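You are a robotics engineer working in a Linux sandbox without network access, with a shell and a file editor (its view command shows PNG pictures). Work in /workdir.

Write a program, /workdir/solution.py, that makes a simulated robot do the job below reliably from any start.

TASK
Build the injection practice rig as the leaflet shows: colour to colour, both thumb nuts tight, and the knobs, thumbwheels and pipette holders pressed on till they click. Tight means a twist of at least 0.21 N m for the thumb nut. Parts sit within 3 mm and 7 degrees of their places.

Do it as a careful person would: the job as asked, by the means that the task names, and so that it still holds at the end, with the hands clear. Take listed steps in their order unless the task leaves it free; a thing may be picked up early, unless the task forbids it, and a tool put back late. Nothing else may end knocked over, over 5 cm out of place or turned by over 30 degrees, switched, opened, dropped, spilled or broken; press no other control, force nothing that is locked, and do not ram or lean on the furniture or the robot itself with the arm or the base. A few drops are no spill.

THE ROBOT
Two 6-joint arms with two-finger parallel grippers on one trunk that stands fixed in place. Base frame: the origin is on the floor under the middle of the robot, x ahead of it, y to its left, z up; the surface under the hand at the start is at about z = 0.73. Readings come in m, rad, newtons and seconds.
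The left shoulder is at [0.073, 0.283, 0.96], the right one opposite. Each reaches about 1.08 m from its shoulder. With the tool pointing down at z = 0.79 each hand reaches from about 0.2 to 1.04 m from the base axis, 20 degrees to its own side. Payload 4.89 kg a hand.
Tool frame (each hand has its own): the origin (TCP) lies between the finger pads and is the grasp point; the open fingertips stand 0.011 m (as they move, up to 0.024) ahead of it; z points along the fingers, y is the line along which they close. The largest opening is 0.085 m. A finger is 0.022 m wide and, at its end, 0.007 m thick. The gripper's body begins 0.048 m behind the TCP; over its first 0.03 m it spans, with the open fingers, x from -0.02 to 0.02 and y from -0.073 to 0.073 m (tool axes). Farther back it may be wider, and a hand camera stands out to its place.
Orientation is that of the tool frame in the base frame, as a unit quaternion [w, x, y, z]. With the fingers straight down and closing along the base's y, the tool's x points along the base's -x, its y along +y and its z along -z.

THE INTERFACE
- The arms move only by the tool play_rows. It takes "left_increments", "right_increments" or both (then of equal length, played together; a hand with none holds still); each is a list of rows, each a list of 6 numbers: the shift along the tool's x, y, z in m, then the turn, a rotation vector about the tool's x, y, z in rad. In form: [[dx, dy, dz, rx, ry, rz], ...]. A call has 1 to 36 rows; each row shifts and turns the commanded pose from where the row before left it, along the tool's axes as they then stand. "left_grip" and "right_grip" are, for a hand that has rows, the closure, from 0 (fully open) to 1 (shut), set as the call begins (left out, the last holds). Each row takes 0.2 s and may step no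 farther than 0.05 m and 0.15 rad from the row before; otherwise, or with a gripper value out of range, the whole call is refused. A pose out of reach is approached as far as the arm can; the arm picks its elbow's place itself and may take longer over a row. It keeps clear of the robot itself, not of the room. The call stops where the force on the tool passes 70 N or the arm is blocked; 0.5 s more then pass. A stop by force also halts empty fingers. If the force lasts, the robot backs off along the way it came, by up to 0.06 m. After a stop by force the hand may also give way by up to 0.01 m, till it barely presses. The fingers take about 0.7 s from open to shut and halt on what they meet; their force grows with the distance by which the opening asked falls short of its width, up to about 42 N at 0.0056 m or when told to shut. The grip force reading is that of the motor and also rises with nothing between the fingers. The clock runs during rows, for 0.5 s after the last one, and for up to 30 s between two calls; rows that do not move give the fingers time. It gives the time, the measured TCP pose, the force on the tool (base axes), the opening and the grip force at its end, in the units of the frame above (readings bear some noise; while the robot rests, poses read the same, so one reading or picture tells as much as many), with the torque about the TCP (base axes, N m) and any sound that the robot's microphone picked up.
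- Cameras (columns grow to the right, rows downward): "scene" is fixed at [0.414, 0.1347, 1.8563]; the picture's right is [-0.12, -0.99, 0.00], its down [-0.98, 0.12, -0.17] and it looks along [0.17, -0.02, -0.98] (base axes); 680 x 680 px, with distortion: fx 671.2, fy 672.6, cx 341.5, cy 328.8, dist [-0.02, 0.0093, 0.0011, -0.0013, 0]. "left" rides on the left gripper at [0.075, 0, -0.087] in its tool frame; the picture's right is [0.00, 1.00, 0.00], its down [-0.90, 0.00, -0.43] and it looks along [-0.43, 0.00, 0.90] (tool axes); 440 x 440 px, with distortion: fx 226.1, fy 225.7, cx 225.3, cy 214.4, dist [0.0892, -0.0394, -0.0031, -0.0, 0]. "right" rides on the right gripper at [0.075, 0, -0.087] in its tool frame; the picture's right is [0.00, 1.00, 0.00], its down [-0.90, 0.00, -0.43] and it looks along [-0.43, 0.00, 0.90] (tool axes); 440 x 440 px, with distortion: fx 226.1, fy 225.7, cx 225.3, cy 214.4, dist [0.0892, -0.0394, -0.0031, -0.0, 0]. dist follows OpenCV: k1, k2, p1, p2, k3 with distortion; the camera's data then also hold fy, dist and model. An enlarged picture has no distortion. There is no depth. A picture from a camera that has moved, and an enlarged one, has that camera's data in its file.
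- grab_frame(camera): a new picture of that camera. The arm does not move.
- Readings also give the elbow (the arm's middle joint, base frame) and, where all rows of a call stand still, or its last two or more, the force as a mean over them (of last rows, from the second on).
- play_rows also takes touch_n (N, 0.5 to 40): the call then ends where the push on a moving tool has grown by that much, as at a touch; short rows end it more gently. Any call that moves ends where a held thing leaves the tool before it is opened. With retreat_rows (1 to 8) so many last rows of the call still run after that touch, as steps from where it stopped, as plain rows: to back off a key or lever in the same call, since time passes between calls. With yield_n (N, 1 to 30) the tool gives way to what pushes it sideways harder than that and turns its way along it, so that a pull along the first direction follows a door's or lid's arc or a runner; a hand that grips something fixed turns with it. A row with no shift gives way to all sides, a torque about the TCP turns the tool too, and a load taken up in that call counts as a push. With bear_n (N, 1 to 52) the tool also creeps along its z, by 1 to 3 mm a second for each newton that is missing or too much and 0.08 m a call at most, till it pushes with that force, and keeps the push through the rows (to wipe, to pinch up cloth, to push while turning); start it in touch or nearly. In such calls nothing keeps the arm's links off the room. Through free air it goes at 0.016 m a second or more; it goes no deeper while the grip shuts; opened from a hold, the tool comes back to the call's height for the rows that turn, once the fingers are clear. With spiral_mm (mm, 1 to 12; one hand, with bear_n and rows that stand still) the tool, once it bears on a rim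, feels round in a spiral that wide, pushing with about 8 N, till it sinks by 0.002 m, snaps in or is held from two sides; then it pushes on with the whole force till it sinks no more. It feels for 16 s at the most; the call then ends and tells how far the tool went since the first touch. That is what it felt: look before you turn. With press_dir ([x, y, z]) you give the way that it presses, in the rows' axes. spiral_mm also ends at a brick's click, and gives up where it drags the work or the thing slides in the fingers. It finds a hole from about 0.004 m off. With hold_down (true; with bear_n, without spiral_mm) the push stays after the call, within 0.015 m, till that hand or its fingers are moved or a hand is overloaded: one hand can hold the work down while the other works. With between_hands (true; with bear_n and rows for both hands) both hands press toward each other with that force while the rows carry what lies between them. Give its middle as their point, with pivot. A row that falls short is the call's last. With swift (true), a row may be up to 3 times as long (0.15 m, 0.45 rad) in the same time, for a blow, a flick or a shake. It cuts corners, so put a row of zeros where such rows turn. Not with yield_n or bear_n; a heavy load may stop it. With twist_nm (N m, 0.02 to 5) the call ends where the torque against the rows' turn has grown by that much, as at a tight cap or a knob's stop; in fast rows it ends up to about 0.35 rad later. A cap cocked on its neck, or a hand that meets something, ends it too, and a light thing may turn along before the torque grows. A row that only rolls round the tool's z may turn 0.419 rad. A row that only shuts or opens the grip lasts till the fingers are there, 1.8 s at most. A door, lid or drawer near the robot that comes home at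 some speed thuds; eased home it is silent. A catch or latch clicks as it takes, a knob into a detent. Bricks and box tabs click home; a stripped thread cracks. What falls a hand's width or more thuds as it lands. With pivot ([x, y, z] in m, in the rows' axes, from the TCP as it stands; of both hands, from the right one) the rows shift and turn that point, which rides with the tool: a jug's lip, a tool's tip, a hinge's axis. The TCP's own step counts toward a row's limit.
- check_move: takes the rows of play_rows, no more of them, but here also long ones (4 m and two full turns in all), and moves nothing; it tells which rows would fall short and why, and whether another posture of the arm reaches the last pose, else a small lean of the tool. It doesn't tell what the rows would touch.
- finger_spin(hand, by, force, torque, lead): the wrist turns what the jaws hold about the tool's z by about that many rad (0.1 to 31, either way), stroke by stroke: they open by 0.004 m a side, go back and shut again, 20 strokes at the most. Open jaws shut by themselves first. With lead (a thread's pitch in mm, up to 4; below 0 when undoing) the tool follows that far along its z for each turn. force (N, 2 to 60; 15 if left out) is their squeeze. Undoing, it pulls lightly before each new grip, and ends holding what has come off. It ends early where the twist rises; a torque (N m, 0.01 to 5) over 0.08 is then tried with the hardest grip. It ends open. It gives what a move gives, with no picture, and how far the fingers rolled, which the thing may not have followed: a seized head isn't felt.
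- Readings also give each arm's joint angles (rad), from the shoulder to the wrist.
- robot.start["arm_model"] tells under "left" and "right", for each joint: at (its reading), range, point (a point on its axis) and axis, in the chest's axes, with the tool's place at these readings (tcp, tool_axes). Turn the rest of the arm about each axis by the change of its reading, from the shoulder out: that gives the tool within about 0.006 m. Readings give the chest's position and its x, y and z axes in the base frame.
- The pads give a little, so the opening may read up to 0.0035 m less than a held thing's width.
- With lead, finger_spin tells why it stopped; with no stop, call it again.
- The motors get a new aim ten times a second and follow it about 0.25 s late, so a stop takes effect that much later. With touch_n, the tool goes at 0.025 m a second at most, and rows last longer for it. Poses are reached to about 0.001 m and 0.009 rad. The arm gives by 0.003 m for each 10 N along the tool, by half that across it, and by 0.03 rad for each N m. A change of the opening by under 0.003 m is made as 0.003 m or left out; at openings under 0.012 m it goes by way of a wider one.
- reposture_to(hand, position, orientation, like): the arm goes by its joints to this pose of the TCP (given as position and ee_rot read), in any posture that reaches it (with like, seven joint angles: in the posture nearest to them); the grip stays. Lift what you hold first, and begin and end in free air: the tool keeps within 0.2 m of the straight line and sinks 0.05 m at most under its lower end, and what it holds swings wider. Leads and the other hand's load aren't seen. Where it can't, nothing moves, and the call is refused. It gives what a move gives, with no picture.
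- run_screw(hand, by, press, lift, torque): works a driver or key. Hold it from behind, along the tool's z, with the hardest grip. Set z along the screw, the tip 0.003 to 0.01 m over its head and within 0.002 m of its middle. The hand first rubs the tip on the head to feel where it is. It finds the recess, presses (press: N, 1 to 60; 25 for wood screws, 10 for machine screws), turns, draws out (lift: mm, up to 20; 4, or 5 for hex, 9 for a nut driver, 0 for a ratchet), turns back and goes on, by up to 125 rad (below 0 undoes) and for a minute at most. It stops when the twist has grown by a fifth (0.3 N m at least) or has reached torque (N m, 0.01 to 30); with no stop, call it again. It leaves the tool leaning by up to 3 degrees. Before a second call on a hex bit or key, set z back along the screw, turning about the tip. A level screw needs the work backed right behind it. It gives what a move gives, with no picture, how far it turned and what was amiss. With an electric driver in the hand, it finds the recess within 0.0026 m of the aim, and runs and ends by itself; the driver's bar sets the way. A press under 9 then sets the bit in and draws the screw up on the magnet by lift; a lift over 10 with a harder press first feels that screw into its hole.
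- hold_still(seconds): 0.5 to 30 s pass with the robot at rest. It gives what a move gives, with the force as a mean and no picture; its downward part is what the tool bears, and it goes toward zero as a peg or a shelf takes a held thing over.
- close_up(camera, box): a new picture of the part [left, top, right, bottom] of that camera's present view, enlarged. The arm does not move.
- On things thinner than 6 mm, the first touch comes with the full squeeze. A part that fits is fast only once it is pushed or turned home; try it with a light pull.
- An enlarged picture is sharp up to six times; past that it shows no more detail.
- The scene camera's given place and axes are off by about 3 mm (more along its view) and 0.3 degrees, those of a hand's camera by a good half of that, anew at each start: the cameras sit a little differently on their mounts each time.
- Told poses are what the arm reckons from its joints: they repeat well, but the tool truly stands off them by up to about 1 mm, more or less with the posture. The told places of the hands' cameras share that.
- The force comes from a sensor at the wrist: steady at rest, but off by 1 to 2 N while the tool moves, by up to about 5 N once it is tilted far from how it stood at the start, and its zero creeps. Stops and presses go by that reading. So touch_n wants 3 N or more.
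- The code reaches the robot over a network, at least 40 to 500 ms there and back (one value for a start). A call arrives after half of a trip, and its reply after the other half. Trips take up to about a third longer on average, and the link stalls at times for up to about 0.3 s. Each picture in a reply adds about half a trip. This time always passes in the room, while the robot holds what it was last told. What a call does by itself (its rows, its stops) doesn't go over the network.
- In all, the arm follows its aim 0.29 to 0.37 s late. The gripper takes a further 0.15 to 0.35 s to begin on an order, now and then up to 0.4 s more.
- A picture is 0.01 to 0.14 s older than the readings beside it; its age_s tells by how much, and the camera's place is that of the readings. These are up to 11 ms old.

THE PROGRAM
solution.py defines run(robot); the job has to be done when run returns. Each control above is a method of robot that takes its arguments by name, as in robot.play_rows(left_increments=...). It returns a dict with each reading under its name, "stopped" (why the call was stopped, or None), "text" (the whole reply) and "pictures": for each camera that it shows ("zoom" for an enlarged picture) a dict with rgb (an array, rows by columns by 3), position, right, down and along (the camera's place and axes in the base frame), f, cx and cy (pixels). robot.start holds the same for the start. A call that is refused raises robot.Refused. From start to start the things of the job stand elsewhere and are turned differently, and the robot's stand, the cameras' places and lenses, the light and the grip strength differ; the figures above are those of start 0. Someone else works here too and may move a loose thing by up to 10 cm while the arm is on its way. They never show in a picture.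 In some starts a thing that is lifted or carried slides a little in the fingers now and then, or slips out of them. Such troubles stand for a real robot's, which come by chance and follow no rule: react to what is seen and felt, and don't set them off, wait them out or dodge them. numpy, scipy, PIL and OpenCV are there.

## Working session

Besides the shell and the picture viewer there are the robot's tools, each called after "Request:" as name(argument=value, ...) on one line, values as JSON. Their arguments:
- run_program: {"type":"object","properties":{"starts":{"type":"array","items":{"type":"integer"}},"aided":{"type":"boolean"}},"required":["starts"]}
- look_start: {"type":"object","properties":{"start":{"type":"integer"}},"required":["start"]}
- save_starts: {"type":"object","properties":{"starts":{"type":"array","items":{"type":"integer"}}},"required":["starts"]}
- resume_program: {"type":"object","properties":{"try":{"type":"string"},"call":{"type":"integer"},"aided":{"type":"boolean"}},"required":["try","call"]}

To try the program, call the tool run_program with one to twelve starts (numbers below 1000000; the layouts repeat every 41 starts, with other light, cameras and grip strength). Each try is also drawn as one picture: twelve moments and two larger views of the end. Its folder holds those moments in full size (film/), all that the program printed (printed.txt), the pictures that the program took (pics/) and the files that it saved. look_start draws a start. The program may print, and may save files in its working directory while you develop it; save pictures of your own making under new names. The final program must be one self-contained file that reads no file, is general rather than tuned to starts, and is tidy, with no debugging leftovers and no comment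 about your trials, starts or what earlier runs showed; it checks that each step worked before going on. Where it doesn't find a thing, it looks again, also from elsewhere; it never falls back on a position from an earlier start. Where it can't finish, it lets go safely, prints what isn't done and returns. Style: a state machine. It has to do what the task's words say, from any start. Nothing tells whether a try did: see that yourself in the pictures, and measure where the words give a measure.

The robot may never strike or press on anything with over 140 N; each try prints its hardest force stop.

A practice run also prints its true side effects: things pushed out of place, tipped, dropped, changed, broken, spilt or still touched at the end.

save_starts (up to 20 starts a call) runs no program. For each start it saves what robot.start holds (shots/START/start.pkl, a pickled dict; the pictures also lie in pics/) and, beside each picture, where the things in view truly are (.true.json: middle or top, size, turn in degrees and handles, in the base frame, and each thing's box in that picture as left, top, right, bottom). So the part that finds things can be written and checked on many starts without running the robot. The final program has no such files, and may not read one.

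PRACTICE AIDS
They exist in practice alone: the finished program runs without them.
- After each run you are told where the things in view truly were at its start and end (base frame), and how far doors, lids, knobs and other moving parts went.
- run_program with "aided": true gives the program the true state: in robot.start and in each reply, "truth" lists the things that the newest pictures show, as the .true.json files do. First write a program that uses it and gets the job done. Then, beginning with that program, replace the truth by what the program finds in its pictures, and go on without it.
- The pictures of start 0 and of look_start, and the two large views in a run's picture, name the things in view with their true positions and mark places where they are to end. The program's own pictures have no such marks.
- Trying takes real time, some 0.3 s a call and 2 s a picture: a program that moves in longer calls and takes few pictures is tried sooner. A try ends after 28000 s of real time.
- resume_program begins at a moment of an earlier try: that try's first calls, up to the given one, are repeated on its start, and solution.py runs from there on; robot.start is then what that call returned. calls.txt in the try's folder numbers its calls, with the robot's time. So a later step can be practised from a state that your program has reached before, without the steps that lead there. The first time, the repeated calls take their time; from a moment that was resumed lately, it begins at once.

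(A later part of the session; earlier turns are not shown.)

```bash
cd /workdir; grep -v 'base merit\| gripped' runs/019_start3/trace.txt | cut -c1-170 | head -130
```

```text
    1 plan dish left w38 o52 ang [-166.   -5.] tcp [-0. -0. 28.]
    2 approach merit 0.90/140
    4 in hand merit 0.81/136 shift [0.3 0.5 0.0 -0.2 0.7 0.0]
    6 support merit 0.79/282 shift [0.2 -0.3 0.0 -0.0 -0.0 -0.0]
    7 lowered shift [-0.5 -0.2 -0.0 -0.0 0.2 -0.2] shorts=[0.1]
    8 verify merit 0.62/78 shift [0.5 -0.3 -0.3 0.1 1.1 -0.0]
== call 80 t=136 cpu=2 real=196 dish
== call 80 t=136 cpu=2 real=196 riser on the teal side
    9 plan riser left w26 o40 ang [-168.   -0.] tcp [-0. -0. 27.]
   10 approach merit 0.89/113
   12 in hand merit 0.86/92 shift [-0.3 -0.1 0.1 -0.1 -0.7 -0.2]
   14 lowered shift [-0.4 -0.8 -3.9 -0.1 -0.0 -0.2] shorts=[-3.1]
   15 verify merit 0.86/76 shift [0.4 -0.3 0.3 -0.1 -1.3 -0.4]
== call 93 t=163 cpu=2 real=243 riser on the red side
   16 plan riser left w26 o40 ang [-102.    0.] tcp [-0. -0. 27.]
   17 approach merit 0.89/113
   19 in hand merit 0.88/97 shift [-0.6 0.1 0.0 -0.2 0.0 -0.3]
   21 lowered shift [-0.7 -0.1 -3.5 -0.1 0.0 -0.0] shorts=[-3.5]
   22 verify merit 0.85/77 shift [0.4 -0.3 -0.0 -0.1 -0.2 -0.6]
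== call 106 t=192 cpu=3 real=298 teal coarse drive on the teal side
   23 plan teal coarse drive left w50 o75 ang [176. -20.] tcp [-2. -0. 27.] RELAY up [0. 0. 1.]
   24 approach merit 0.93/223
   26 set down left=2.80
   27 plan teal coarse drive left w70 o84 ang [106.   0.] tcp [-0. -0. 19.]
   28 approach merit 0.96/207
   30 in hand merit 0.89/195 shift [-0.6 0.4 -0.0 0.0 0.0 0.0]
   32 lowered shift [-0.8 0.9 -0.8 -0.1 0.1 -0.1] shorts=[52.5 0.8]
   33 verify merit 0.93/184 shift [-0.5 -0.8 0.3 0.3 0.3 -0.3]
== call 129 t=251 cpu=6 real=437 red coarse drive on the red side
   34 plan red coarse drive left w50 o64 ang [-101.    0.] tcp [-0. -0. 24.]
   35 approach merit 0.95/194
   37 in hand merit 0.90/171 shift [-0.0 0.3 0.0 -0.1 -0.1 0.0]
   39 lowered shift [-0.9 -0.1 -0.9 0.1 0.1 0.5] shorts=[0.9]
   40 verify merit 0.94/171 shift [-0.0 0.6 0.5 1.7 0.1 -0.4]
== call 142 t=278 cpu=7 real=485 fine drive on the teal side
   41 plan fine drive left w48 o62 ang [-21.   0.] tcp [-0.  0. 24.]
   42 approach merit 0.90/162
   44 in hand merit 0.82/142 shift [-0.2 0.2 0.1 -0.2 -0.2 -0.1]
   46 lowered shift [-0.8 0.0 -0.6 -0.0 -0.3 -0.3] shorts=[0.6]
   47 verify merit 0.91/123 shift [-0.4 -0.3 0.2 -0.2 0.0 0.4]
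== call 155 t=309 cpu=7 real=540 fine drive on the red side
   48 plan fine drive right w48 o62 ang [-175.    0.] tcp [-0.  0. 24.]
   49 approach merit 0.90/162
   51 in hand merit 0.83/153 shift [-0.7 0.3 -0.1 -0.1 0.4 -0.3]
   53 lowered shift [-1.6 -0.0 1.6 -0.0 0.3 -0.3] shorts=[38.3 -1.6]
   54 verify merit 0.89/121 shift [-0.2 -0.6 -0.2 -0.3 0.1 0.5]
== call 170 t=347 cpu=8 real=640 gold arm on the teal side
   55 plan gold arm left w24 o38 ang [128.  -0.] tcp [-0.  0. 27.]
   56 approach merit 0.94/150
   58 in hand merit 0.89/126 shift [-0.4 0.3 -0.3 0.0 -0.2 -0.1]
   60 lowered shift [0.3 -0.7 -0.6 -0.3 -0.3 0.4] shorts=[12.6 0.6]
   61 verify merit 0.94/142 shift [0.6 0.3 0.4 -0.1 0.1 -0.3]
== call 185 t=378 cpu=9 real=718 gold arm on the red side
   62 plan gold arm left w24 o38 ang [95. -0.] tcp [-0.  0. 27.]
   63 approach merit 0.93/150
   65 in hand merit 0.91/132 shift [-0.4 0.4 -0.2 -0.1 -0.2 -0.1]
   67 lowered shift [0.4 -0.3 -0.6 0.0 -0.1 0.0] shorts=[0.6]
   68 verify merit 0.93/131 shift [0.3 0.3 0.6 0.0 0.5 -0.1]
== call 198 t=405 cpu=9 real=778 thumb nut on the teal side
   69 plan thumb nut left w30 o44 ang [174.   0.] tcp [ 0. -0. 27.]
   70 approach merit 0.85/68
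   72 in hand merit 0.88/59 shift [-0.4 0.4 0.2 0.4 -0.3 0.0]
   74 lowered shift [0.0 0.1 -7.8 0.2 -0.3 -0.2] shorts=[0.3]
   75 stroke turned=2.90 z=4.47 torque=[0.06 0.03 0.00] force=[-3.4 1.9 4.7] width=29.20
   76 stroke turned=8.71 z=-2.63 torque=[0.02 0.03 0.00] force=[-4.8 -0.5 2.9] width=29.50
   77 stroke turned=14.52 z=-2.73 torque=[0.22 0.08 0.00] force=[-4.9 -0.8 2.8] width=29.20
   78 stroke turned=20.32 z=-3.13 torque=[0.15 0.20 0.00] force=[-3.1 0.8 3.5] width=29.20
   79 stroke turned=26.13 z=-3.13 torque=[0.06 -0.06 -0.01] force=[-0.6 -0.9 2.1] width=29.50
   80 stroke turned=31.93 z=-1.03 torque=[0.09 0.03 -0.02] force=[-3.4 -2.6 5.0] width=29.50
   81 stroke turned=37.73 z=-3.03 torque=[-0.06 0.00 0.05] force=[-4.8 -2.7 4.6] width=29.20
      !! call 237: stopped in row 3 (left hand): the torque grew by the amount asked []
   82 stroke turned=38.09 z=-1.53 torque=[-0.02 0.23 -0.18] force=[0.60 0.20 0.90] width=29.50
      !! call 241: stopped in row 6 (left hand): the torque grew by the amount asked []
   83 stroke turned=38.31 z=0.37 torque=[0.01 -0.04 -0.32] force=[-1.2 -0.6 0.2] width=29.50
      !! call 245: stopped in row 2 (left hand): the torque grew by the amount asked []
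   84 stroke turned=38.34 z=0.27 torque=[0.03 -0.04 -0.33] force=[-0.10 -0.30 0.10] width=29.20
      !! call 249: stopped in row 3 (left hand): the torque grew by the amount asked []
   85 stroke turned=38.37 z=0.27 torque=[0.01 -0.03 -0.37] force=[0.10 0.20 0.20] width=29.50
      !! call 253: stopped in row 2 (left hand): the torque grew by the amount asked []
   86 stroke turned=38.45 z=-0.13 torque=[-0.03 0.03 -0.24] force=[0.00 -0.10 0.30] width=29.50
      !! call 257: stopped in row 2 (left hand): the torque grew by the amount asked []
   87 stroke turned=38.47 z=0.07 torque=[0.06 0.03 -0.35] force=[0.30 -0.60 -0.50] width=29.50
      !! call 261: stopped in row 2 (left hand): the torque grew by the amount asked []
   88 stroke turned=38.61 z=-0.73 torque=[0.01 -0.12 -0.10] force=[0.60 -0.30 0.50] width=29.50
      !! call 265: stopped in row 3 (left hand): the torque grew by the amount asked []
   89 stroke turned=38.63 z=0.17 torque=[0.12 -0.01 -0.26] force=[-0.2 -1.2 0.5] width=29.50
      !! call 269: stopped in row 2 (left hand): the torque grew by the amount asked []
   90 stroke turned=38.77 z=-0.53 torque=[-0.16 -0.02 -0.24] force=[0.2 1.1 -1.5] width=29.50
      !! call 273: stopped in row 3 (left hand): the torque grew by the amount asked []
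   91 stroke turned=38.80 z=0.57 torque=[0.04 0.16 -0.38] force=[1.7 -0.1 -0.4] width=29.50
      !! call 277: stopped in row 3 (left hand): the torque grew by the amount asked []
   92 stroke turned=39.01 z=-0.43 torque=[0.01 -0.06 -0.08] force=[-0.10 0.10 0.00] width=29.50
      !! call 281: stopped in row 3 (left hand): the torque grew by the amount asked []
   93 stroke turned=39.02 z=0.67 torque=[-0.06 0.01 -0.24] force=[0.40 0.50 -0.60] width=29.50
      !! call 285: stopped in row 3 (left hand): the torque grew by the amount asked []
   94 stroke turned=39.27 z=-1.43 torque=[-0.05 0.00 -0.10] force=[0.00 0.10 0.20] width=29.50
      !! call 289: stopped in row 2 (left hand): the torque grew by the amount asked []
   95 stroke turned=39.28 z=-0.23 torque=[0.00 0.00 -0.18] force=[-0.20 -0.30 -0.30] width=29.50
      !! call 293: stopped in row 3 (left hand): the torque grew by the amount asked []
   96 stroke turned=39.56 z=-1.23 torque=[0.17 0.00 -0.21] force=[1.0 -1.1 -0.7] width=29.50
      !! call 297: stopped in row 2 (left hand): the torque grew by the amount asked []
   97 stroke turned=39.57 z=-0.33 torque=[0.06 -0.04 -0.25] force=[-0.30 -0.40 -0.20] width=29.50
      !! call 301: stopped in row 3 (left hand): the torque grew by the amount asked []
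   98 stroke turned=39.78 z=-0.83 torque=[0.05 -0.04 -0.11] force=[-0.20 -0.70 0.40] width=29.50
      !! call 305: stopped in row 2 (left hand): the torque grew by the amount asked []
   99 stroke turned=39.79 z=0.17 torque=[0.03 -0.01 -0.23] force=[-0.30 -0.60 0.20] width=29.50
      !! call 309: stopped in row 2 (left hand): the torque grew by the amount asked []
  100 stroke turned=40.01 z=-0.83 torque=[0.05 0.12 -0.10] force=[1.4 0.1 -0.3] width=29.50
      !! call 313: stopped in row 2 (left hand): the torque grew by the amount asked []
  101 stroke turned=40.02 z=0.17 torque=[-0.02 -0.04 -0.21] force=[-1.1 -0.1 0.8] width=29.50
      !! call 317: stopped in row 3 (left hand): the torque grew by the amount asked []
  102 stroke turned=40.30 z=-1.53 torque=[-0.01 -0.06 -0.21] force=[-0.50 0.20 0.30] width=29.50
      !! call 321: stopped in row 2 (left hand): the torque grew by the amount asked []
  103 stroke turned=40.32 z=0.77 torque=[0.02 -0.07 -0.25] force=[-0.30 -1.00 0.40] width=29.50
      !! call 325: stopped in row 2 (left hand): the torque grew by the amount asked []
  104 stroke turned=40.53 z=-1.23 torque=[-0.02 0.02 -0.08] force=[0.60 0.40 -0.10] width=29.50
      !! call 329: stopped in row 2 (left hand): the torque grew by the amount asked []
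  105 stroke turned=40.54 z=-0.43 torque=[0.00 -0.04 -0.23] force=[0.00 0.10 -0.80] width=29.50
      !! call 333: stopped in row 3 (left hand): the torque grew by the amount asked []
  106 stroke turned=40.76 z=-1.13 torque=[-0.03 0.07 -0.09] force=[0.30 0.50 -0.80] width=29.50
      !! call 337: stopped in row 2 (left hand): the torque grew by the amount asked []
  107 stroke turned=40.77 z=0.77 torque=[0.00 -0.02 -0.23] force=[-0.40 -0.40 0.60] width=29.50
      !! call 341: stopped in row 3 (left hand): the torque grew by the amount asked []
  108 stroke turned=41.03 z=-1.33 torque=[0.07 -0.06 -0.10] force=[-0.10 -0.30 0.50] width=29.50
      !! call 345: stopped in row 2 (left hand): the torque grew by the amount asked []
  109 stroke turned=41.04 z=0.67 torque=[0.03 -0.03 -0.18] force=[0.20 0.10 -0.80] width=29.50
      !! call 349: stopped in row 3 (left hand): the torque grew by the amount asked []
  110 stroke turned=41.32 z=-1.43 torque=[-0.16 -0.05 -0.20] force=[-0.2 1.1 -0.3] width=29.50
      !! call 353: stopped in row 2 (left hand): the torque grew by the amount asked []
  111 stroke turned=41.33 z=-0.43 torque=[0.03 0.05 -0.25] force=[0.80 0.10 -0.60] width=29.50
```

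```bash
cd /workdir && wc -l src/*.py && cat src/60_job.py
```

```text
   87 src/10_geom.py
  107 src/20_shape.py
  204 src/25_kit.py
  332 src/30_vision.py
  126 src/35_find.py
  199 src/40_arm.py
  125 src/50_room.py
  209 src/55_plan.py
  502 src/60_job.py
 1891 total


# ---------------------------------------------------------------- the job

class Step:
    """One part of the leaflet: its kind, the step that it stands on (None for the base) and its place on that."""

    def __init__(self, kind, side, support, x, y, z, yaw=0.0):
        self.kind, self.side, self.support = kind, side, support
        self.place = pose(x * MM, y * MM, z * MM, yaw)
        self.name = kind.name + (f" on the {side} side" if side else "")
        self.thing, self.is_fast = None, False
        self.tries, self.failed = collections.Counter(), []

    @property
    def is_done(self):
        return self.thing is not None and self.thing.seated


def leaflet_steps():
    insert = Step(INSERT, None, None, 0, 30, 19)
    rows = []
    for colour, s in SIDES.items():
        outward = 0 if s > 0 else np.pi
        coarse = Step(COARSE[colour], colour, None, 131 * s, 13, 29)
        gold = Step(GOLD, colour, None, 119 * s, 30, 69, outward)
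        barrel = Step(BARREL[colour], colour, None, 70 * s, -42, 15.5)
        rows.append([Step(RISER, colour, None, 130 * s, 30, 15, outward), coarse,
                     Step(FINE, colour, None, 130 * s, 30, 51, outward), gold,
                     Step(NUT, colour, None, 140 * s, 30, 81), Step(KNOB, colour, coarse, 9 * s, -19, 22),
                     Step(HOLDER[colour], colour, gold, -33, 0, 12, np.pi), barrel,
                     Step(WHEEL, colour, barrel, 0, 0, 46)])
    return [insert, Step(DISH, None, insert, 0, 0, 10), *itertools.chain(*zip(*rows))]


NUT_TWIST = 0.28
CLICK_FORCE = 50


class Job:
    """The state machine. Each state is a method that does one thing, checks it, and returns the next state."""

    def __init__(self, robot):
        self.robot = robot
        self.arms = [Arm(robot, "right"), Arm(robot, "left")]
        self.steps = leaflet_steps()
        self.arm, self.step = self.arms[0], self.steps[0]
        self.room = self.base = self.thing = self.grasp = self.held = None
        self.turn, self.inspections = 0.0, 0

    def run(self, state=None):
        state = state or self.look_round
        while state:
            try:
                state = state()
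            except (Trouble, self.robot.Refused) as trouble:
                self.trace('TROUBLE', why=trouble)
                if self.held is not None:
                    self.thing.frame = self.arm.tool @ self.held
                    if isinstance(trouble, Dropped):
                        self.held, self.thing.lost = None, True
                state = self.give_up if self.tried("trouble") > 14 else self.regroup

    # ------------------------------------------------------------ helpers

    def tried(self, what):
        """Counts one more try at something within this step."""
        self.step.tries[what] += 1
        return self.step.tries[what]

    def use(self, arm):
        """Makes this the working arm, with the other one out of its way."""
        for other in self.arms:
            if other is not arm and norm(other.tool[:3, 3] - other.rest[:3, 3]) > 0.02:
                self.arm = other
                self.travel(other.rest)
        self.arm = arm
        self.arms = sorted(self.arms, key=lambda other: other is not arm)

    def load(self):
        """Points of the held part in the tool frame, with room for it to sag."""
        skin = apply(self.held, self.thing.kind.shape.skin)
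        return np.vstack([skin, skin - 0.007 * self.arm.tool[2, :3]])

    def travel(self, goal, opening=None, lift=()):
        """Goes by a free way, after a slow lift if one is given."""
        arm = self.arm
        but, load = ((), None) if self.held is None else ([self.thing], self.load())
        corners = self.room.route(arm, [arm.tool, *lift][-1], goal, max(opening or 0, arm.opening), but, load)
        arm.move(*lift, *corners, opening=opening, first_step=0.015 if lift else 0.048)
        if self.held is not None and arm.opening < self.grasp.width - 0.0035:
            raise Dropped("the fingers are empty")

    def view_from(self, target, distance, yaw, keep_yaw=0.3):
        """Brings a hand's camera over a target; tells whether one can get there."""
        for arm in self.arms:
            tool = self.room.viewpoint(arm, target, distance, yaw, keep_yaw)
            if tool is not None:
                self.use(arm)
                self.travel(tool, FULL_OPENING)
                return True
        return False

    def seat(self, step):
        support = step.support
        if support is None:
            return self.base.frame @ step.place
        return (support.thing.frame if support.is_done else self.seat(support)) @ step.place

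    def planner(self, thing):
        seat = self.seat(self.step) if thing is self.step.thing else None
        return Planner(self.room, self.arms, thing, seat, self.step.failed)

    def height_on_seat(self, step):
        """How far a part is from home, if it is in line with its seat."""
        off = inv(self.seat(step)) @ step.thing.frame
        in_line = norm(off[:2, 3]) < 0.0028 and lean_of(off) < 5 * DEG and (step.kind.is_round or abs(yaw_of(off)) < 5 * DEG)
        return off[2, 3] if in_line else np.inf

    def shift_base(self, frame):
        change = frame @ inv(self.base.frame)
        for thing in self.room.things:
            if thing.seated or thing is self.base:
                thing.frame = change @ thing.frame

    def let_go(self):
        """Opens the fingers and takes them out of the way."""
        arm, grasp = self.arm, self.grasp
        self.held = None
        arm.grip(grasp.width + (0.008 if grasp.spot is None else 0.012))
        arm.move(raised(arm.tool, HOVER), first_step=0.02)

    # ------------------------------------------------------------ states: taking stock

    def look_round(self):
        """Finds the bench, and with it the walls, and the leaflet, before anything moves."""
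        size = len(self.robot.start["pictures"]["scene"]["rgb"])
        views = [View(self.robot.close_up(camera="scene", box=[0, 0, size, size])["pictures"]["zoom"])]
        views += [arm.look() for arm in self.arms]
        bench = find_bench(views)
        self.room = Room(bench, find_leaflet(views, bench))
        return self.survey

    def survey(self):
        """Looks over the whole bench, sets the hands' cameras right by the base, and gives each step its part."""
        room, views = self.room, []
        for arm in sorted(self.arms, key=lambda a: a.side):
            self.use(arm)
            for x, y in itertools.product((0.18, 0.54), [0.36 + 0.22 * arm.side]):
                self.view_from(apply(room.bench, [x, y, 0]), 0.33, np.pi)
                for dx, dy in itertools.product((-0.09, 0.09), (-0.11, 0.11)):
                    views.append(self.arm.look_at(apply(room.bench, square((x + dx, y + dy, 0.01), 0.13))))
        bench = Survey(views, apply(room.bench, [0.36, 0.36, 0]), 0.46)
        self.base = Thing(BASE, bench.best(BASE))
        room.things = [self.base]
        for arm in self.arms:
            self.use(arm)
            close = [self.arm.look_at(self.base.surroundings(0)) for yaw in (110, 180, 250)
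                     if self.view_from(self.base.centre, 0.22, yaw * DEG, 3) and self.arm is arm]
            self.base.frame = calibrate(arm, close, BASE.shape, self.base.frame)
            views += close
        room.leaflet = fit(views, LEAFLET.shape, room.leaflet, (5, 8, 0.1, 0.01, 0.01, 1), (8, 5, 3, 2))
        bench = Survey(views, bench.middle, bench.half)
        rack = Thing(RACK, bench.best(RACK, room.known()))
        room.things += [rack, *(Thing(kind, find_racked(views, kind, rack.frame)) for kind in HOLDER.values())]
        wanted = collections.Counter(step.kind for step in self.steps if step.kind not in HOLDER.values())
        found = [(match, kind) for kind, count in wanted.items() for match in bench.matches(kind, count + 4, room.known())]
        for match, kind in sorted(found, key=lambda f: -f[0].merit):
            skin = apply(match.frame, kind.shape.skin)
            if wanted[kind] and match.merit > 0.45 and min(room.to_things(0.7 * skin + 0.3 * match.centre), room.to_fixtures(skin)) > 0:
                wanted[kind] -= 1
                room.things.append(Thing(kind, match.frame))
        room.things += [Thing(kind, pose(*bench.middle), lost=True) for kind in wanted.elements()]
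        spare = list(room.things)
        for step in self.steps:
            step.thing = min((t for t in spare if t.kind is step.kind), key=lambda t: SIDES.get(step.side, 0) * t.frame[1, 3])
            spare.remove(step.thing)
        self.trace('survey', found=found, missing=[k.name for k in +wanted])
        return self.next_step

    def next_step(self):
        left = [step for step in self.steps if not step.is_done]
        if not left:
            return self.inspect
        self.step, self.thing = left[0], left[0].thing
        if self.tried("step") > 24:
            return self.give_up
        return self.search if self.thing.lost else self.plan

    def search(self):
        """Seeks a part that is not where it was: round that place, and then patch by patch over the bench, twice."""
        room, thing, kind = self.room, self.thing, self.thing.kind
        last = np.array([*thing.centre[:2], BENCH_Z])
        patches = apply(room.bench, list(itertools.product(np.arange(0.1, 0.71, 0.2), np.arange(-0.3, 0.71, 0.2), [0])))
        patches = sorted((p for p in patches if apply(inv(room.leaflet), p)[0] < 0.03 or room.to_fixtures(p[None]) > 0.05),
                         key=lambda p: norm(p - last))
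        for yaw, middle in itertools.product(tool_angles(self.arm.tool)[0] + np.array([0, 2]), [last, *patches]):
            views = [self.arm.look_at(square(middle + 0.02 * UP, 0.125)) for aim in ((0.06, 0, 0), (-0.1, 0.12, 0), (-0.1, -0.12, 0))
                     if self.view_from(middle + apply(pose(yaw=yaw), aim), 0.22, yaw)]
            matches = find_anyhow(views, kind, middle, 0.125, room.known()) if views else []
            self.trace('search', views=views, found=matches)
            for _ in range(3):
                matches = [match for match in matches if match.merit > 0.42 and not room.is_taken(match.centre)]
                if matches and self.examine(matches[0].frame):
                    return self.next_step
                matches = [match for match in matches if norm(match.centre - matches[0].centre) > 0.025 and match.merit > 0.55]
        return self.give_up

    def examine(self, guess):
        """Looks closely, from three sides, at where the part may be; tells whether it is there."""
        thing, kind, known = self.thing, self.thing.kind, self.room.known(self.thing)
        centre, yaw = apply(guess, kind.shape.middle), tool_angles(self.arm.tool)[0]
        extent = min(norm(kind.shape.skin - kind.shape.middle, axis=1).max(), 0.05) + 0.018
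        views = [self.arm.look_at(square(centre, extent)) for turn in (0, 110, -110) if self.view_from(centre, 0.08, yaw + turn * DEG, 1)]
        matches = find_anyhow(views, kind, centre, 0.02, known, [guess]) if views else []
        matches = [match for match in matches if not self.room.is_taken(match.centre, thing)]
        thing.lost = not matches or matches[0].merit < 0.58 or matches[0].extent < 40
        if not thing.lost:
            thing.frame = settled(views, kind, matches[0], known)
        self.trace('examine', views=views, found=matches, blockers=known, lie=thing.frame)
        return not thing.lost

    # ------------------------------------------------------------ states: fetching a part

    def plan(self):
        """Chooses how to take the part, or else a neighbour that is in the way."""
        step, thing = self.step, self.thing
        if self.height_on_seat(step) < 0.0025:
            if step.is_fast or not (step.kind.button or step.kind is NUT):
                return self.accept
            if step.kind.button and self.tried("press") % 2:
                return self.press
        planner = self.planner(thing)
        self.grasp = planner.direct(thing.frame) or planner.relay()
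        skin = apply(thing.frame, thing.kind.shape.skin)
        gaps = {s.thing: s.kind.shape.distance(apply(inv(s.thing.frame), skin)) for s in self.steps
                if not (s.is_done or s.thing.lost or s is step)}
        for other in sorted(gaps, key=gaps.get):
            if self.grasp is None and gaps[other] < 0.03:
                self.thing, self.grasp = other, self.planner(other).relay()
        self.trace('plan')
        return self.give_up if self.grasp is None else self.approach

    def approach(self):
        """Goes over the part and looks whether it still lies there."""
        thing, grasp, kind = self.thing, self.grasp, self.thing.kind
        self.use(grasp.arm)
        self.step.failed.append(thing.frame @ grasp.tool)
        self.travel(grasp.backed(thing.frame, HOVER), grasp.opening)
        self.step.failed.pop()
        views = [self.arm.look_at(thing.surroundings(0.012))]
        matches = find_near(views, kind, thing.frame, 0.02, self.room.known(thing))
        self.trace('approach', views=views, found=matches, blockers=self.room.known(thing))
        if matches[0].merit < 0.55:
            thing.lost = matches[0].merit < 0.3 or not self.examine(matches[0].frame)
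            if thing.lost or self.tried("doubt") % 2:
                return self.next_step
            matches[0].frame = thing.frame
        frame = matches[0].frame
        if kind.is_round:
            turn = yaw_of(inv(frame) @ thing.frame)
            grasp.turn_in_part(wrap(6 * turn) / 6)
            frame = frame @ pose(yaw=turn - wrap(6 * turn) / 6)
        thing.frame = frame
        off = untwist(inv(self.arm.tool) @ grasp.backed(frame, HOVER))
        is_as_planned = norm(off[:3]) < 0.008 and norm(off[3:]) < 0.2 and self.planner(thing).way_in(grasp, frame)
        return self.take if is_as_planned else self.next_step

    def take(self):
        arm, grasp, thing = self.arm, self.grasp, self.thing
        tool = thing.frame @ grasp.tool
        self.step.failed.append(tool)
        tips = apply(tool, hand_shape(round(grasp.opening / MM)).skin) @ grasp.way
        clear = min((apply(thing.frame, thing.kind.shape.hulls[0]) @ grasp.way).max() - tips.min() + 0.004, HOVER)
        arm.move(grasp.backed(thing.frame, clear))
        left = arm.feel((arm.tool[:3, 3] - tool[:3, 3]) @ grasp.way, 6, way=grasp.way)
        if left < 0.003:
            arm.grip(grasp.width - 0.0045 if thing.kind is DISH else 0)
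        self.trace('gripped', left=left * 1000)
        if abs(arm.opening - grasp.width) > 0.003:
            thing.lost = True
            arm.grip(grasp.opening)
            arm.move(grasp.backed(thing.frame, HOVER), first_step=0.02)
            return self.search
        self.step.failed.pop()
        self.held = inv(twist(untwist(inv(tool) @ arm.tool) * (1, 0, 1, 0, 1, 0))) @ grasp.held
        self.step.is_fast = arm.clicked = False
        if grasp.spot is not None:
            return self.set_down
        return self.screw if thing.kind is NUT and self.height_on_seat(self.step) < NUT.spare + 0.002 else self.carry

    def lift(self):
        """The way by which a part that was just taken gets clear of what is round it."""
        arm, load = self.arm, self.load()
        poses = [arm.tool]
        for distance in np.arange(0.02, 0.13, 0.01):
            points, tool = apply(poses[-1], load), pose(*(distance * self.grasp.way)) @ arm.tool
            is_clear = min(self.room.to_things(points, [self.thing]), points[:, 2].min() - BENCH_Z) > 0.01
            if is_clear or arm.posture(tool) is None:
                break
            poses.append(tool)
        return poses[1:][-1:]

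    def set_down(self):
        """Puts the part on a free spot of the bench."""
        grasp, thing = self.grasp, self.thing
        if grasp.spot is None:
            grasp.spot = self.planner(thing).free_spot(grasp)
        if grasp.spot is None:
            raise Trouble("there is no free spot")
        self.travel(raised(grasp.spot @ inv(grasp.held), 0.022), lift=self.lift())
        left = self.arm.feel(0.024, 4)
        self.trace('set down', left=left * 1000)
        thing.frame = grasp.spot
        self.let_go()
        return self.next_step

    # ------------------------------------------------------------ states: fitting a part

    def carry(self):
        ways = self.planner(self.thing).ways_on(self.arm, self.grasp.held, self.grasp.width + 0.008)
        if not ways:
            return self.set_down
        self.turn = ways[0][1]
        seat = self.seat(self.step) @ pose(yaw=self.turn)
        self.travel(raised(seat @ inv(self.held), self.step.kind.depth + 0.025), lift=self.lift())
        self.grasp.way = UP
        return self.align

    def align(self):
        """Measures, in the same pictures, how the part sits in the fingers and where its seat is."""
        arm, step, room = self.arm, self.step, self.room
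        self.thing.frame = arm.tool @ self.held
        mouth = Thing(step.kind, raised(self.seat(step), step.kind.depth - step.kind.face))
        views = [arm.look_at(self.base.surroundings(0)),
                 arm.look_at(np.vstack([self.thing.surroundings(0.004), mouth.surroundings(0)]))]
        part = find_held(views[1:], step.kind, arm.tool, self.held)
        self.trace('in hand', views=views[1:], found=[part], shift=untwist(inv(arm.tool) @ part.frame @ inv(self.held)))
        if part.merit < 0.45:
            return self.set_down
        self.thing.frame, self.held = part.frame, inv(arm.tool) @ part.frame
        base = refined(views, BASE, self.base.frame, (2, 2, 0.7, 0.1, 0.1, 0.7), room.known(self.base), (1.2, 0.8, 0.4, 0.3, 0.2))
        self.trace('base', views=views[:1], shape=BASE.shape, blockers=room.known(self.base), found=[base], shift=untwist(inv(self.base.frame) @ base.frame))
        if base.merit < 0.6:
            self.shift_base(Survey([*views, arm.look()], self.base.frame[:3, 3], 0.3).best(BASE))
            raise Trouble("the base has moved")
        self.shift_base(base.frame)
        if step.support:
            under = step.support.thing
            match = refined(views, under.kind, under.frame, (1, 1, 0.01, 0.01, 0.01, 1.5), room.known(under), (1.7, 1.2, 0.7, 0.5))
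            self.trace('support', views=views[1:], shape=under.kind.shape, blockers=room.known(under), found=[match], shift=untwist(inv(under.frame) @ match.frame))
            if match.merit > 0.5:
                under.frame = match.frame
            elif match.merit < 0.35 and match.extent > 30:
                under.seated, under.lost = False, True
                return self.set_down
        return self.insert

    def insert(self):
        """Lowers the part by feel, and feels round for the way in wherever it stops short."""
        arm, kind = self.arm, self.step.kind
        seat = self.seat(self.step)
        tool = pose(*seat[:3, 3], yaw_of(seat) + self.turn) @ inv(self.held)
        arm.move(raised(tool, kind.depth + 0.004))
        arm.feel(arm.tool[2, 3] - tool[2, 3] - kind.spare + 0.003, 3.5, 0.022)
        shorts = [arm.tool[2, 3] - tool[2, 3] - kind.spare]
        while shorts[-1] > 0.002 and len(shorts) < 6 and (len(shorts) < 3 or shorts[-1] < shorts[-3] - 0.001):
            arm.bear(8, spiral_mm=2.5)
            shorts.append(arm.tool[2, 3] - tool[2, 3] - kind.spare)
        self.trace('lowered', shorts=np.array(shorts) * 1000, shift=untwist(inv(tool) @ arm.tool))
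        if shorts[-1] > 0.002:
            misses = self.tried("insert")
            if misses % 2 or shorts[-1] + kind.spare > kind.depth / 2:
                arm.move(raised(arm.tool, kind.depth + 0.025 - kind.spare - shorts[-1]), first_step=0.008)
                return self.carry if misses % 2 else self.set_down
        elif kind.button and not arm.clicked:
            arm.bear(20, 4)
        return self.screw if kind is NUT else self.release

    def screw(self):
        """Runs the nut down in strokes with a light grip; where it stiffens, tries it slowly with a hard one."""
        arm, step, width = self.arm, self.step, self.grasp.width
        seat = self.seat(step)
        place = [*(arm.tool @ self.held)[:2, 3], seat[2, 3] + 0.005 + fingertip(width)]
        first, last = self.room.free_arc(arm, place, width + 0.008, [self.thing])
        self.thing.frame, self.held, turned, is_stiff = seat, None, 0.0, False
        while turned < 70 and self.tried("stroke") < 90:
            begin = arm.posture(arm.tool, 0)[3]
            if is_stiff:
                step.is_fast = not arm.roll(min(1.5, last - begin), 0.05, twist_nm=NUT_TWIST) and "twist" in arm.stopped
                is_stiff = False
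            else:
                is_stiff = not arm.roll(max(last - begin, 0.01), 0.41, bear_n=4, twist_nm=0.12)
            end = arm.posture(arm.tool, 0)[3]
            turned += end - begin
            self.trace('stroke', turned=turned, z=(arm.tool[2, 3] - place[2]) * 1000, torque=arm.torque, force=arm.force, width=arm.opening * 1000)
            if step.is_fast:
                break
            arm.grip(width + 0.008)
            begin = max(min(end, last - 1.5), first) if is_stiff else first
            arm.roll(begin - end, 0.41, *[arm.rolled(place, begin)] * 2)
            arm.grip(0 if is_stiff else width - 0.0015)
        return self.release

    def release(self):
        step = self.step
        if self.held is not None:
            self.thing.frame = self.seat(step) @ pose(yaw=self.turn)
            step.is_fast = self.arm.clicked
        self.let_go()
        return self.verify

    def verify(self):
        """Looks whether the part sits on its seat; in doubt, from more sides."""
        thing, known = self.thing, self.room.known(self.thing)
        views = [self.arm.look_at(thing.surroundings(0.008))]
        match = refined(views, thing.kind, thing.frame, (1.5, 1.5, 0.3, 0.5, 0.5, 3), known)
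        self.trace('verify', views=views, blockers=known, found=[match], shift=untwist(inv(thing.frame) @ match.frame))
        thing.frame = match.frame
        if match.merit < 0.58 or self.height_on_seat(self.step) > 0.0025:
            self.examine(match.frame)
        return self.next_step

    def press(self):
        """Presses on the part with the fingertips till it clicks."""
        step, (x, z, opening) = self.step, self.step.kind.button
        tools = [tool_pose((x, 0, z + fingertip(opening)), yaw) for yaw in (0, np.pi)]
        ways = [(cost + 0.5 * i, arm, self.thing.frame[:3, 3], self.seat(step) @ pose(yaw=turn) @ tool) for i, arm in enumerate(self.arms) for tool in tools
                for cost, turn in self.planner(self.thing).ways_on(arm, inv(tool), opening)]
        if not ways:
            raise Trouble("there is no room to press")
        _, arm, _, tool = min(ways, key=lambda way: way[0])
        self.use(arm)
        self.travel(raised(tool, 0.03))
        arm.grip(opening)
        arm.clicked = False
        left = arm.feel(0.034, 5)
        arm.bear(CLICK_FORCE, 6)
        self.trace('pressed', left=left * 1000, sank=(tool[2, 3] - arm.tool[2, 3]) * 1000, force=arm.force, clicked=arm.clicked)
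        step.is_fast = arm.clicked
        arm.move(raised(tool, HOVER), first_step=0.02)
        arm.grip(2 * step.kind.half[1] + 0.008)
        return self.verify

    def accept(self):
        """The part is home and fast: from now on it belongs to the rig."""
        thing, seat = self.thing, self.seat(self.step)
        thing.frame = seat @ pose(yaw=yaw_of(inv(seat) @ thing.frame) if thing.kind.is_round else 0)
        thing.seated = True
        return self.next_step

    # ------------------------------------------------------------ states: mishaps and the end

    def regroup(self):
        """Gets the hand into free air, and takes the job up again."""
        arm = self.arm
        if self.held is None:
            arm.grip(max(arm.opening + 0.006, self.grasp.opening if self.grasp else 0))
        if arm.tool[2, 3] < BENCH_Z + 0.16:
            arm.move(raised(arm.tool, 0.04), first_step=0.015)
        if self.step.thing is None:
            return self.survey if self.room else self.look_round
        if self.held is not None:
            return self.carry if self.grasp.spot is None and self.step.tries["trouble"] % 3 else self.set_down
        return self.search if self.thing.lost else self.next_step

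    def inspect(self):
        """Looks once more at all that could have been knocked off since it went on."""
        self.inspections += 1
        loose = [step for step in self.steps if step.kind.depth < 0.02 and step.kind is not NUT]
        for side in (*SIDES, None) if self.inspections < 4 else ():
            group = [step.thing for step in loose if step.side == side]
            box = np.vstack([thing.surroundings(0.004) for thing in group])
            views = [self.arm.look_at(box) for yaw in (150, 210) if self.view_from(box.mean(0), 0.14, yaw * DEG, 1)]
            for thing in group:
                match = refined(views, thing.kind, thing.frame, (1.5, 1.5, 1, 1, 1, 5), self.room.known(thing))
                self.trace('inspect ' + thing.kind.name, found=[match], shift=untwist(inv(thing.frame) @ match.frame))
                if match.merit < 0.45 and match.extent > 20:
                    thing.seated, thing.lost = False, True
        return self.finish if all(step.is_done for step in self.steps) else self.next_step

    def give_up(self):
        """Puts down what is held, on the bench if it can, or else on what is under it."""
        if self.held is not None:
            with contextlib.suppress(Trouble, self.robot.Refused):
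                self.set_down()
        if self.held is not None:
            with contextlib.suppress(Trouble, self.robot.Refused):
                self.arm.feel(self.arm.tool[2, 3] - BENCH_Z, 4)
                self.let_go()
        return self.finish

    def finish(self):
        if self.room:
            with contextlib.suppress(Trouble, self.robot.Refused):
                self.use(None)
        left = [step.name for step in self.steps if not step.is_done]
        print("Not done: " + ", ".join(left) if left else "The rig is built.")


def run(robot):
    Job(robot).run()
```

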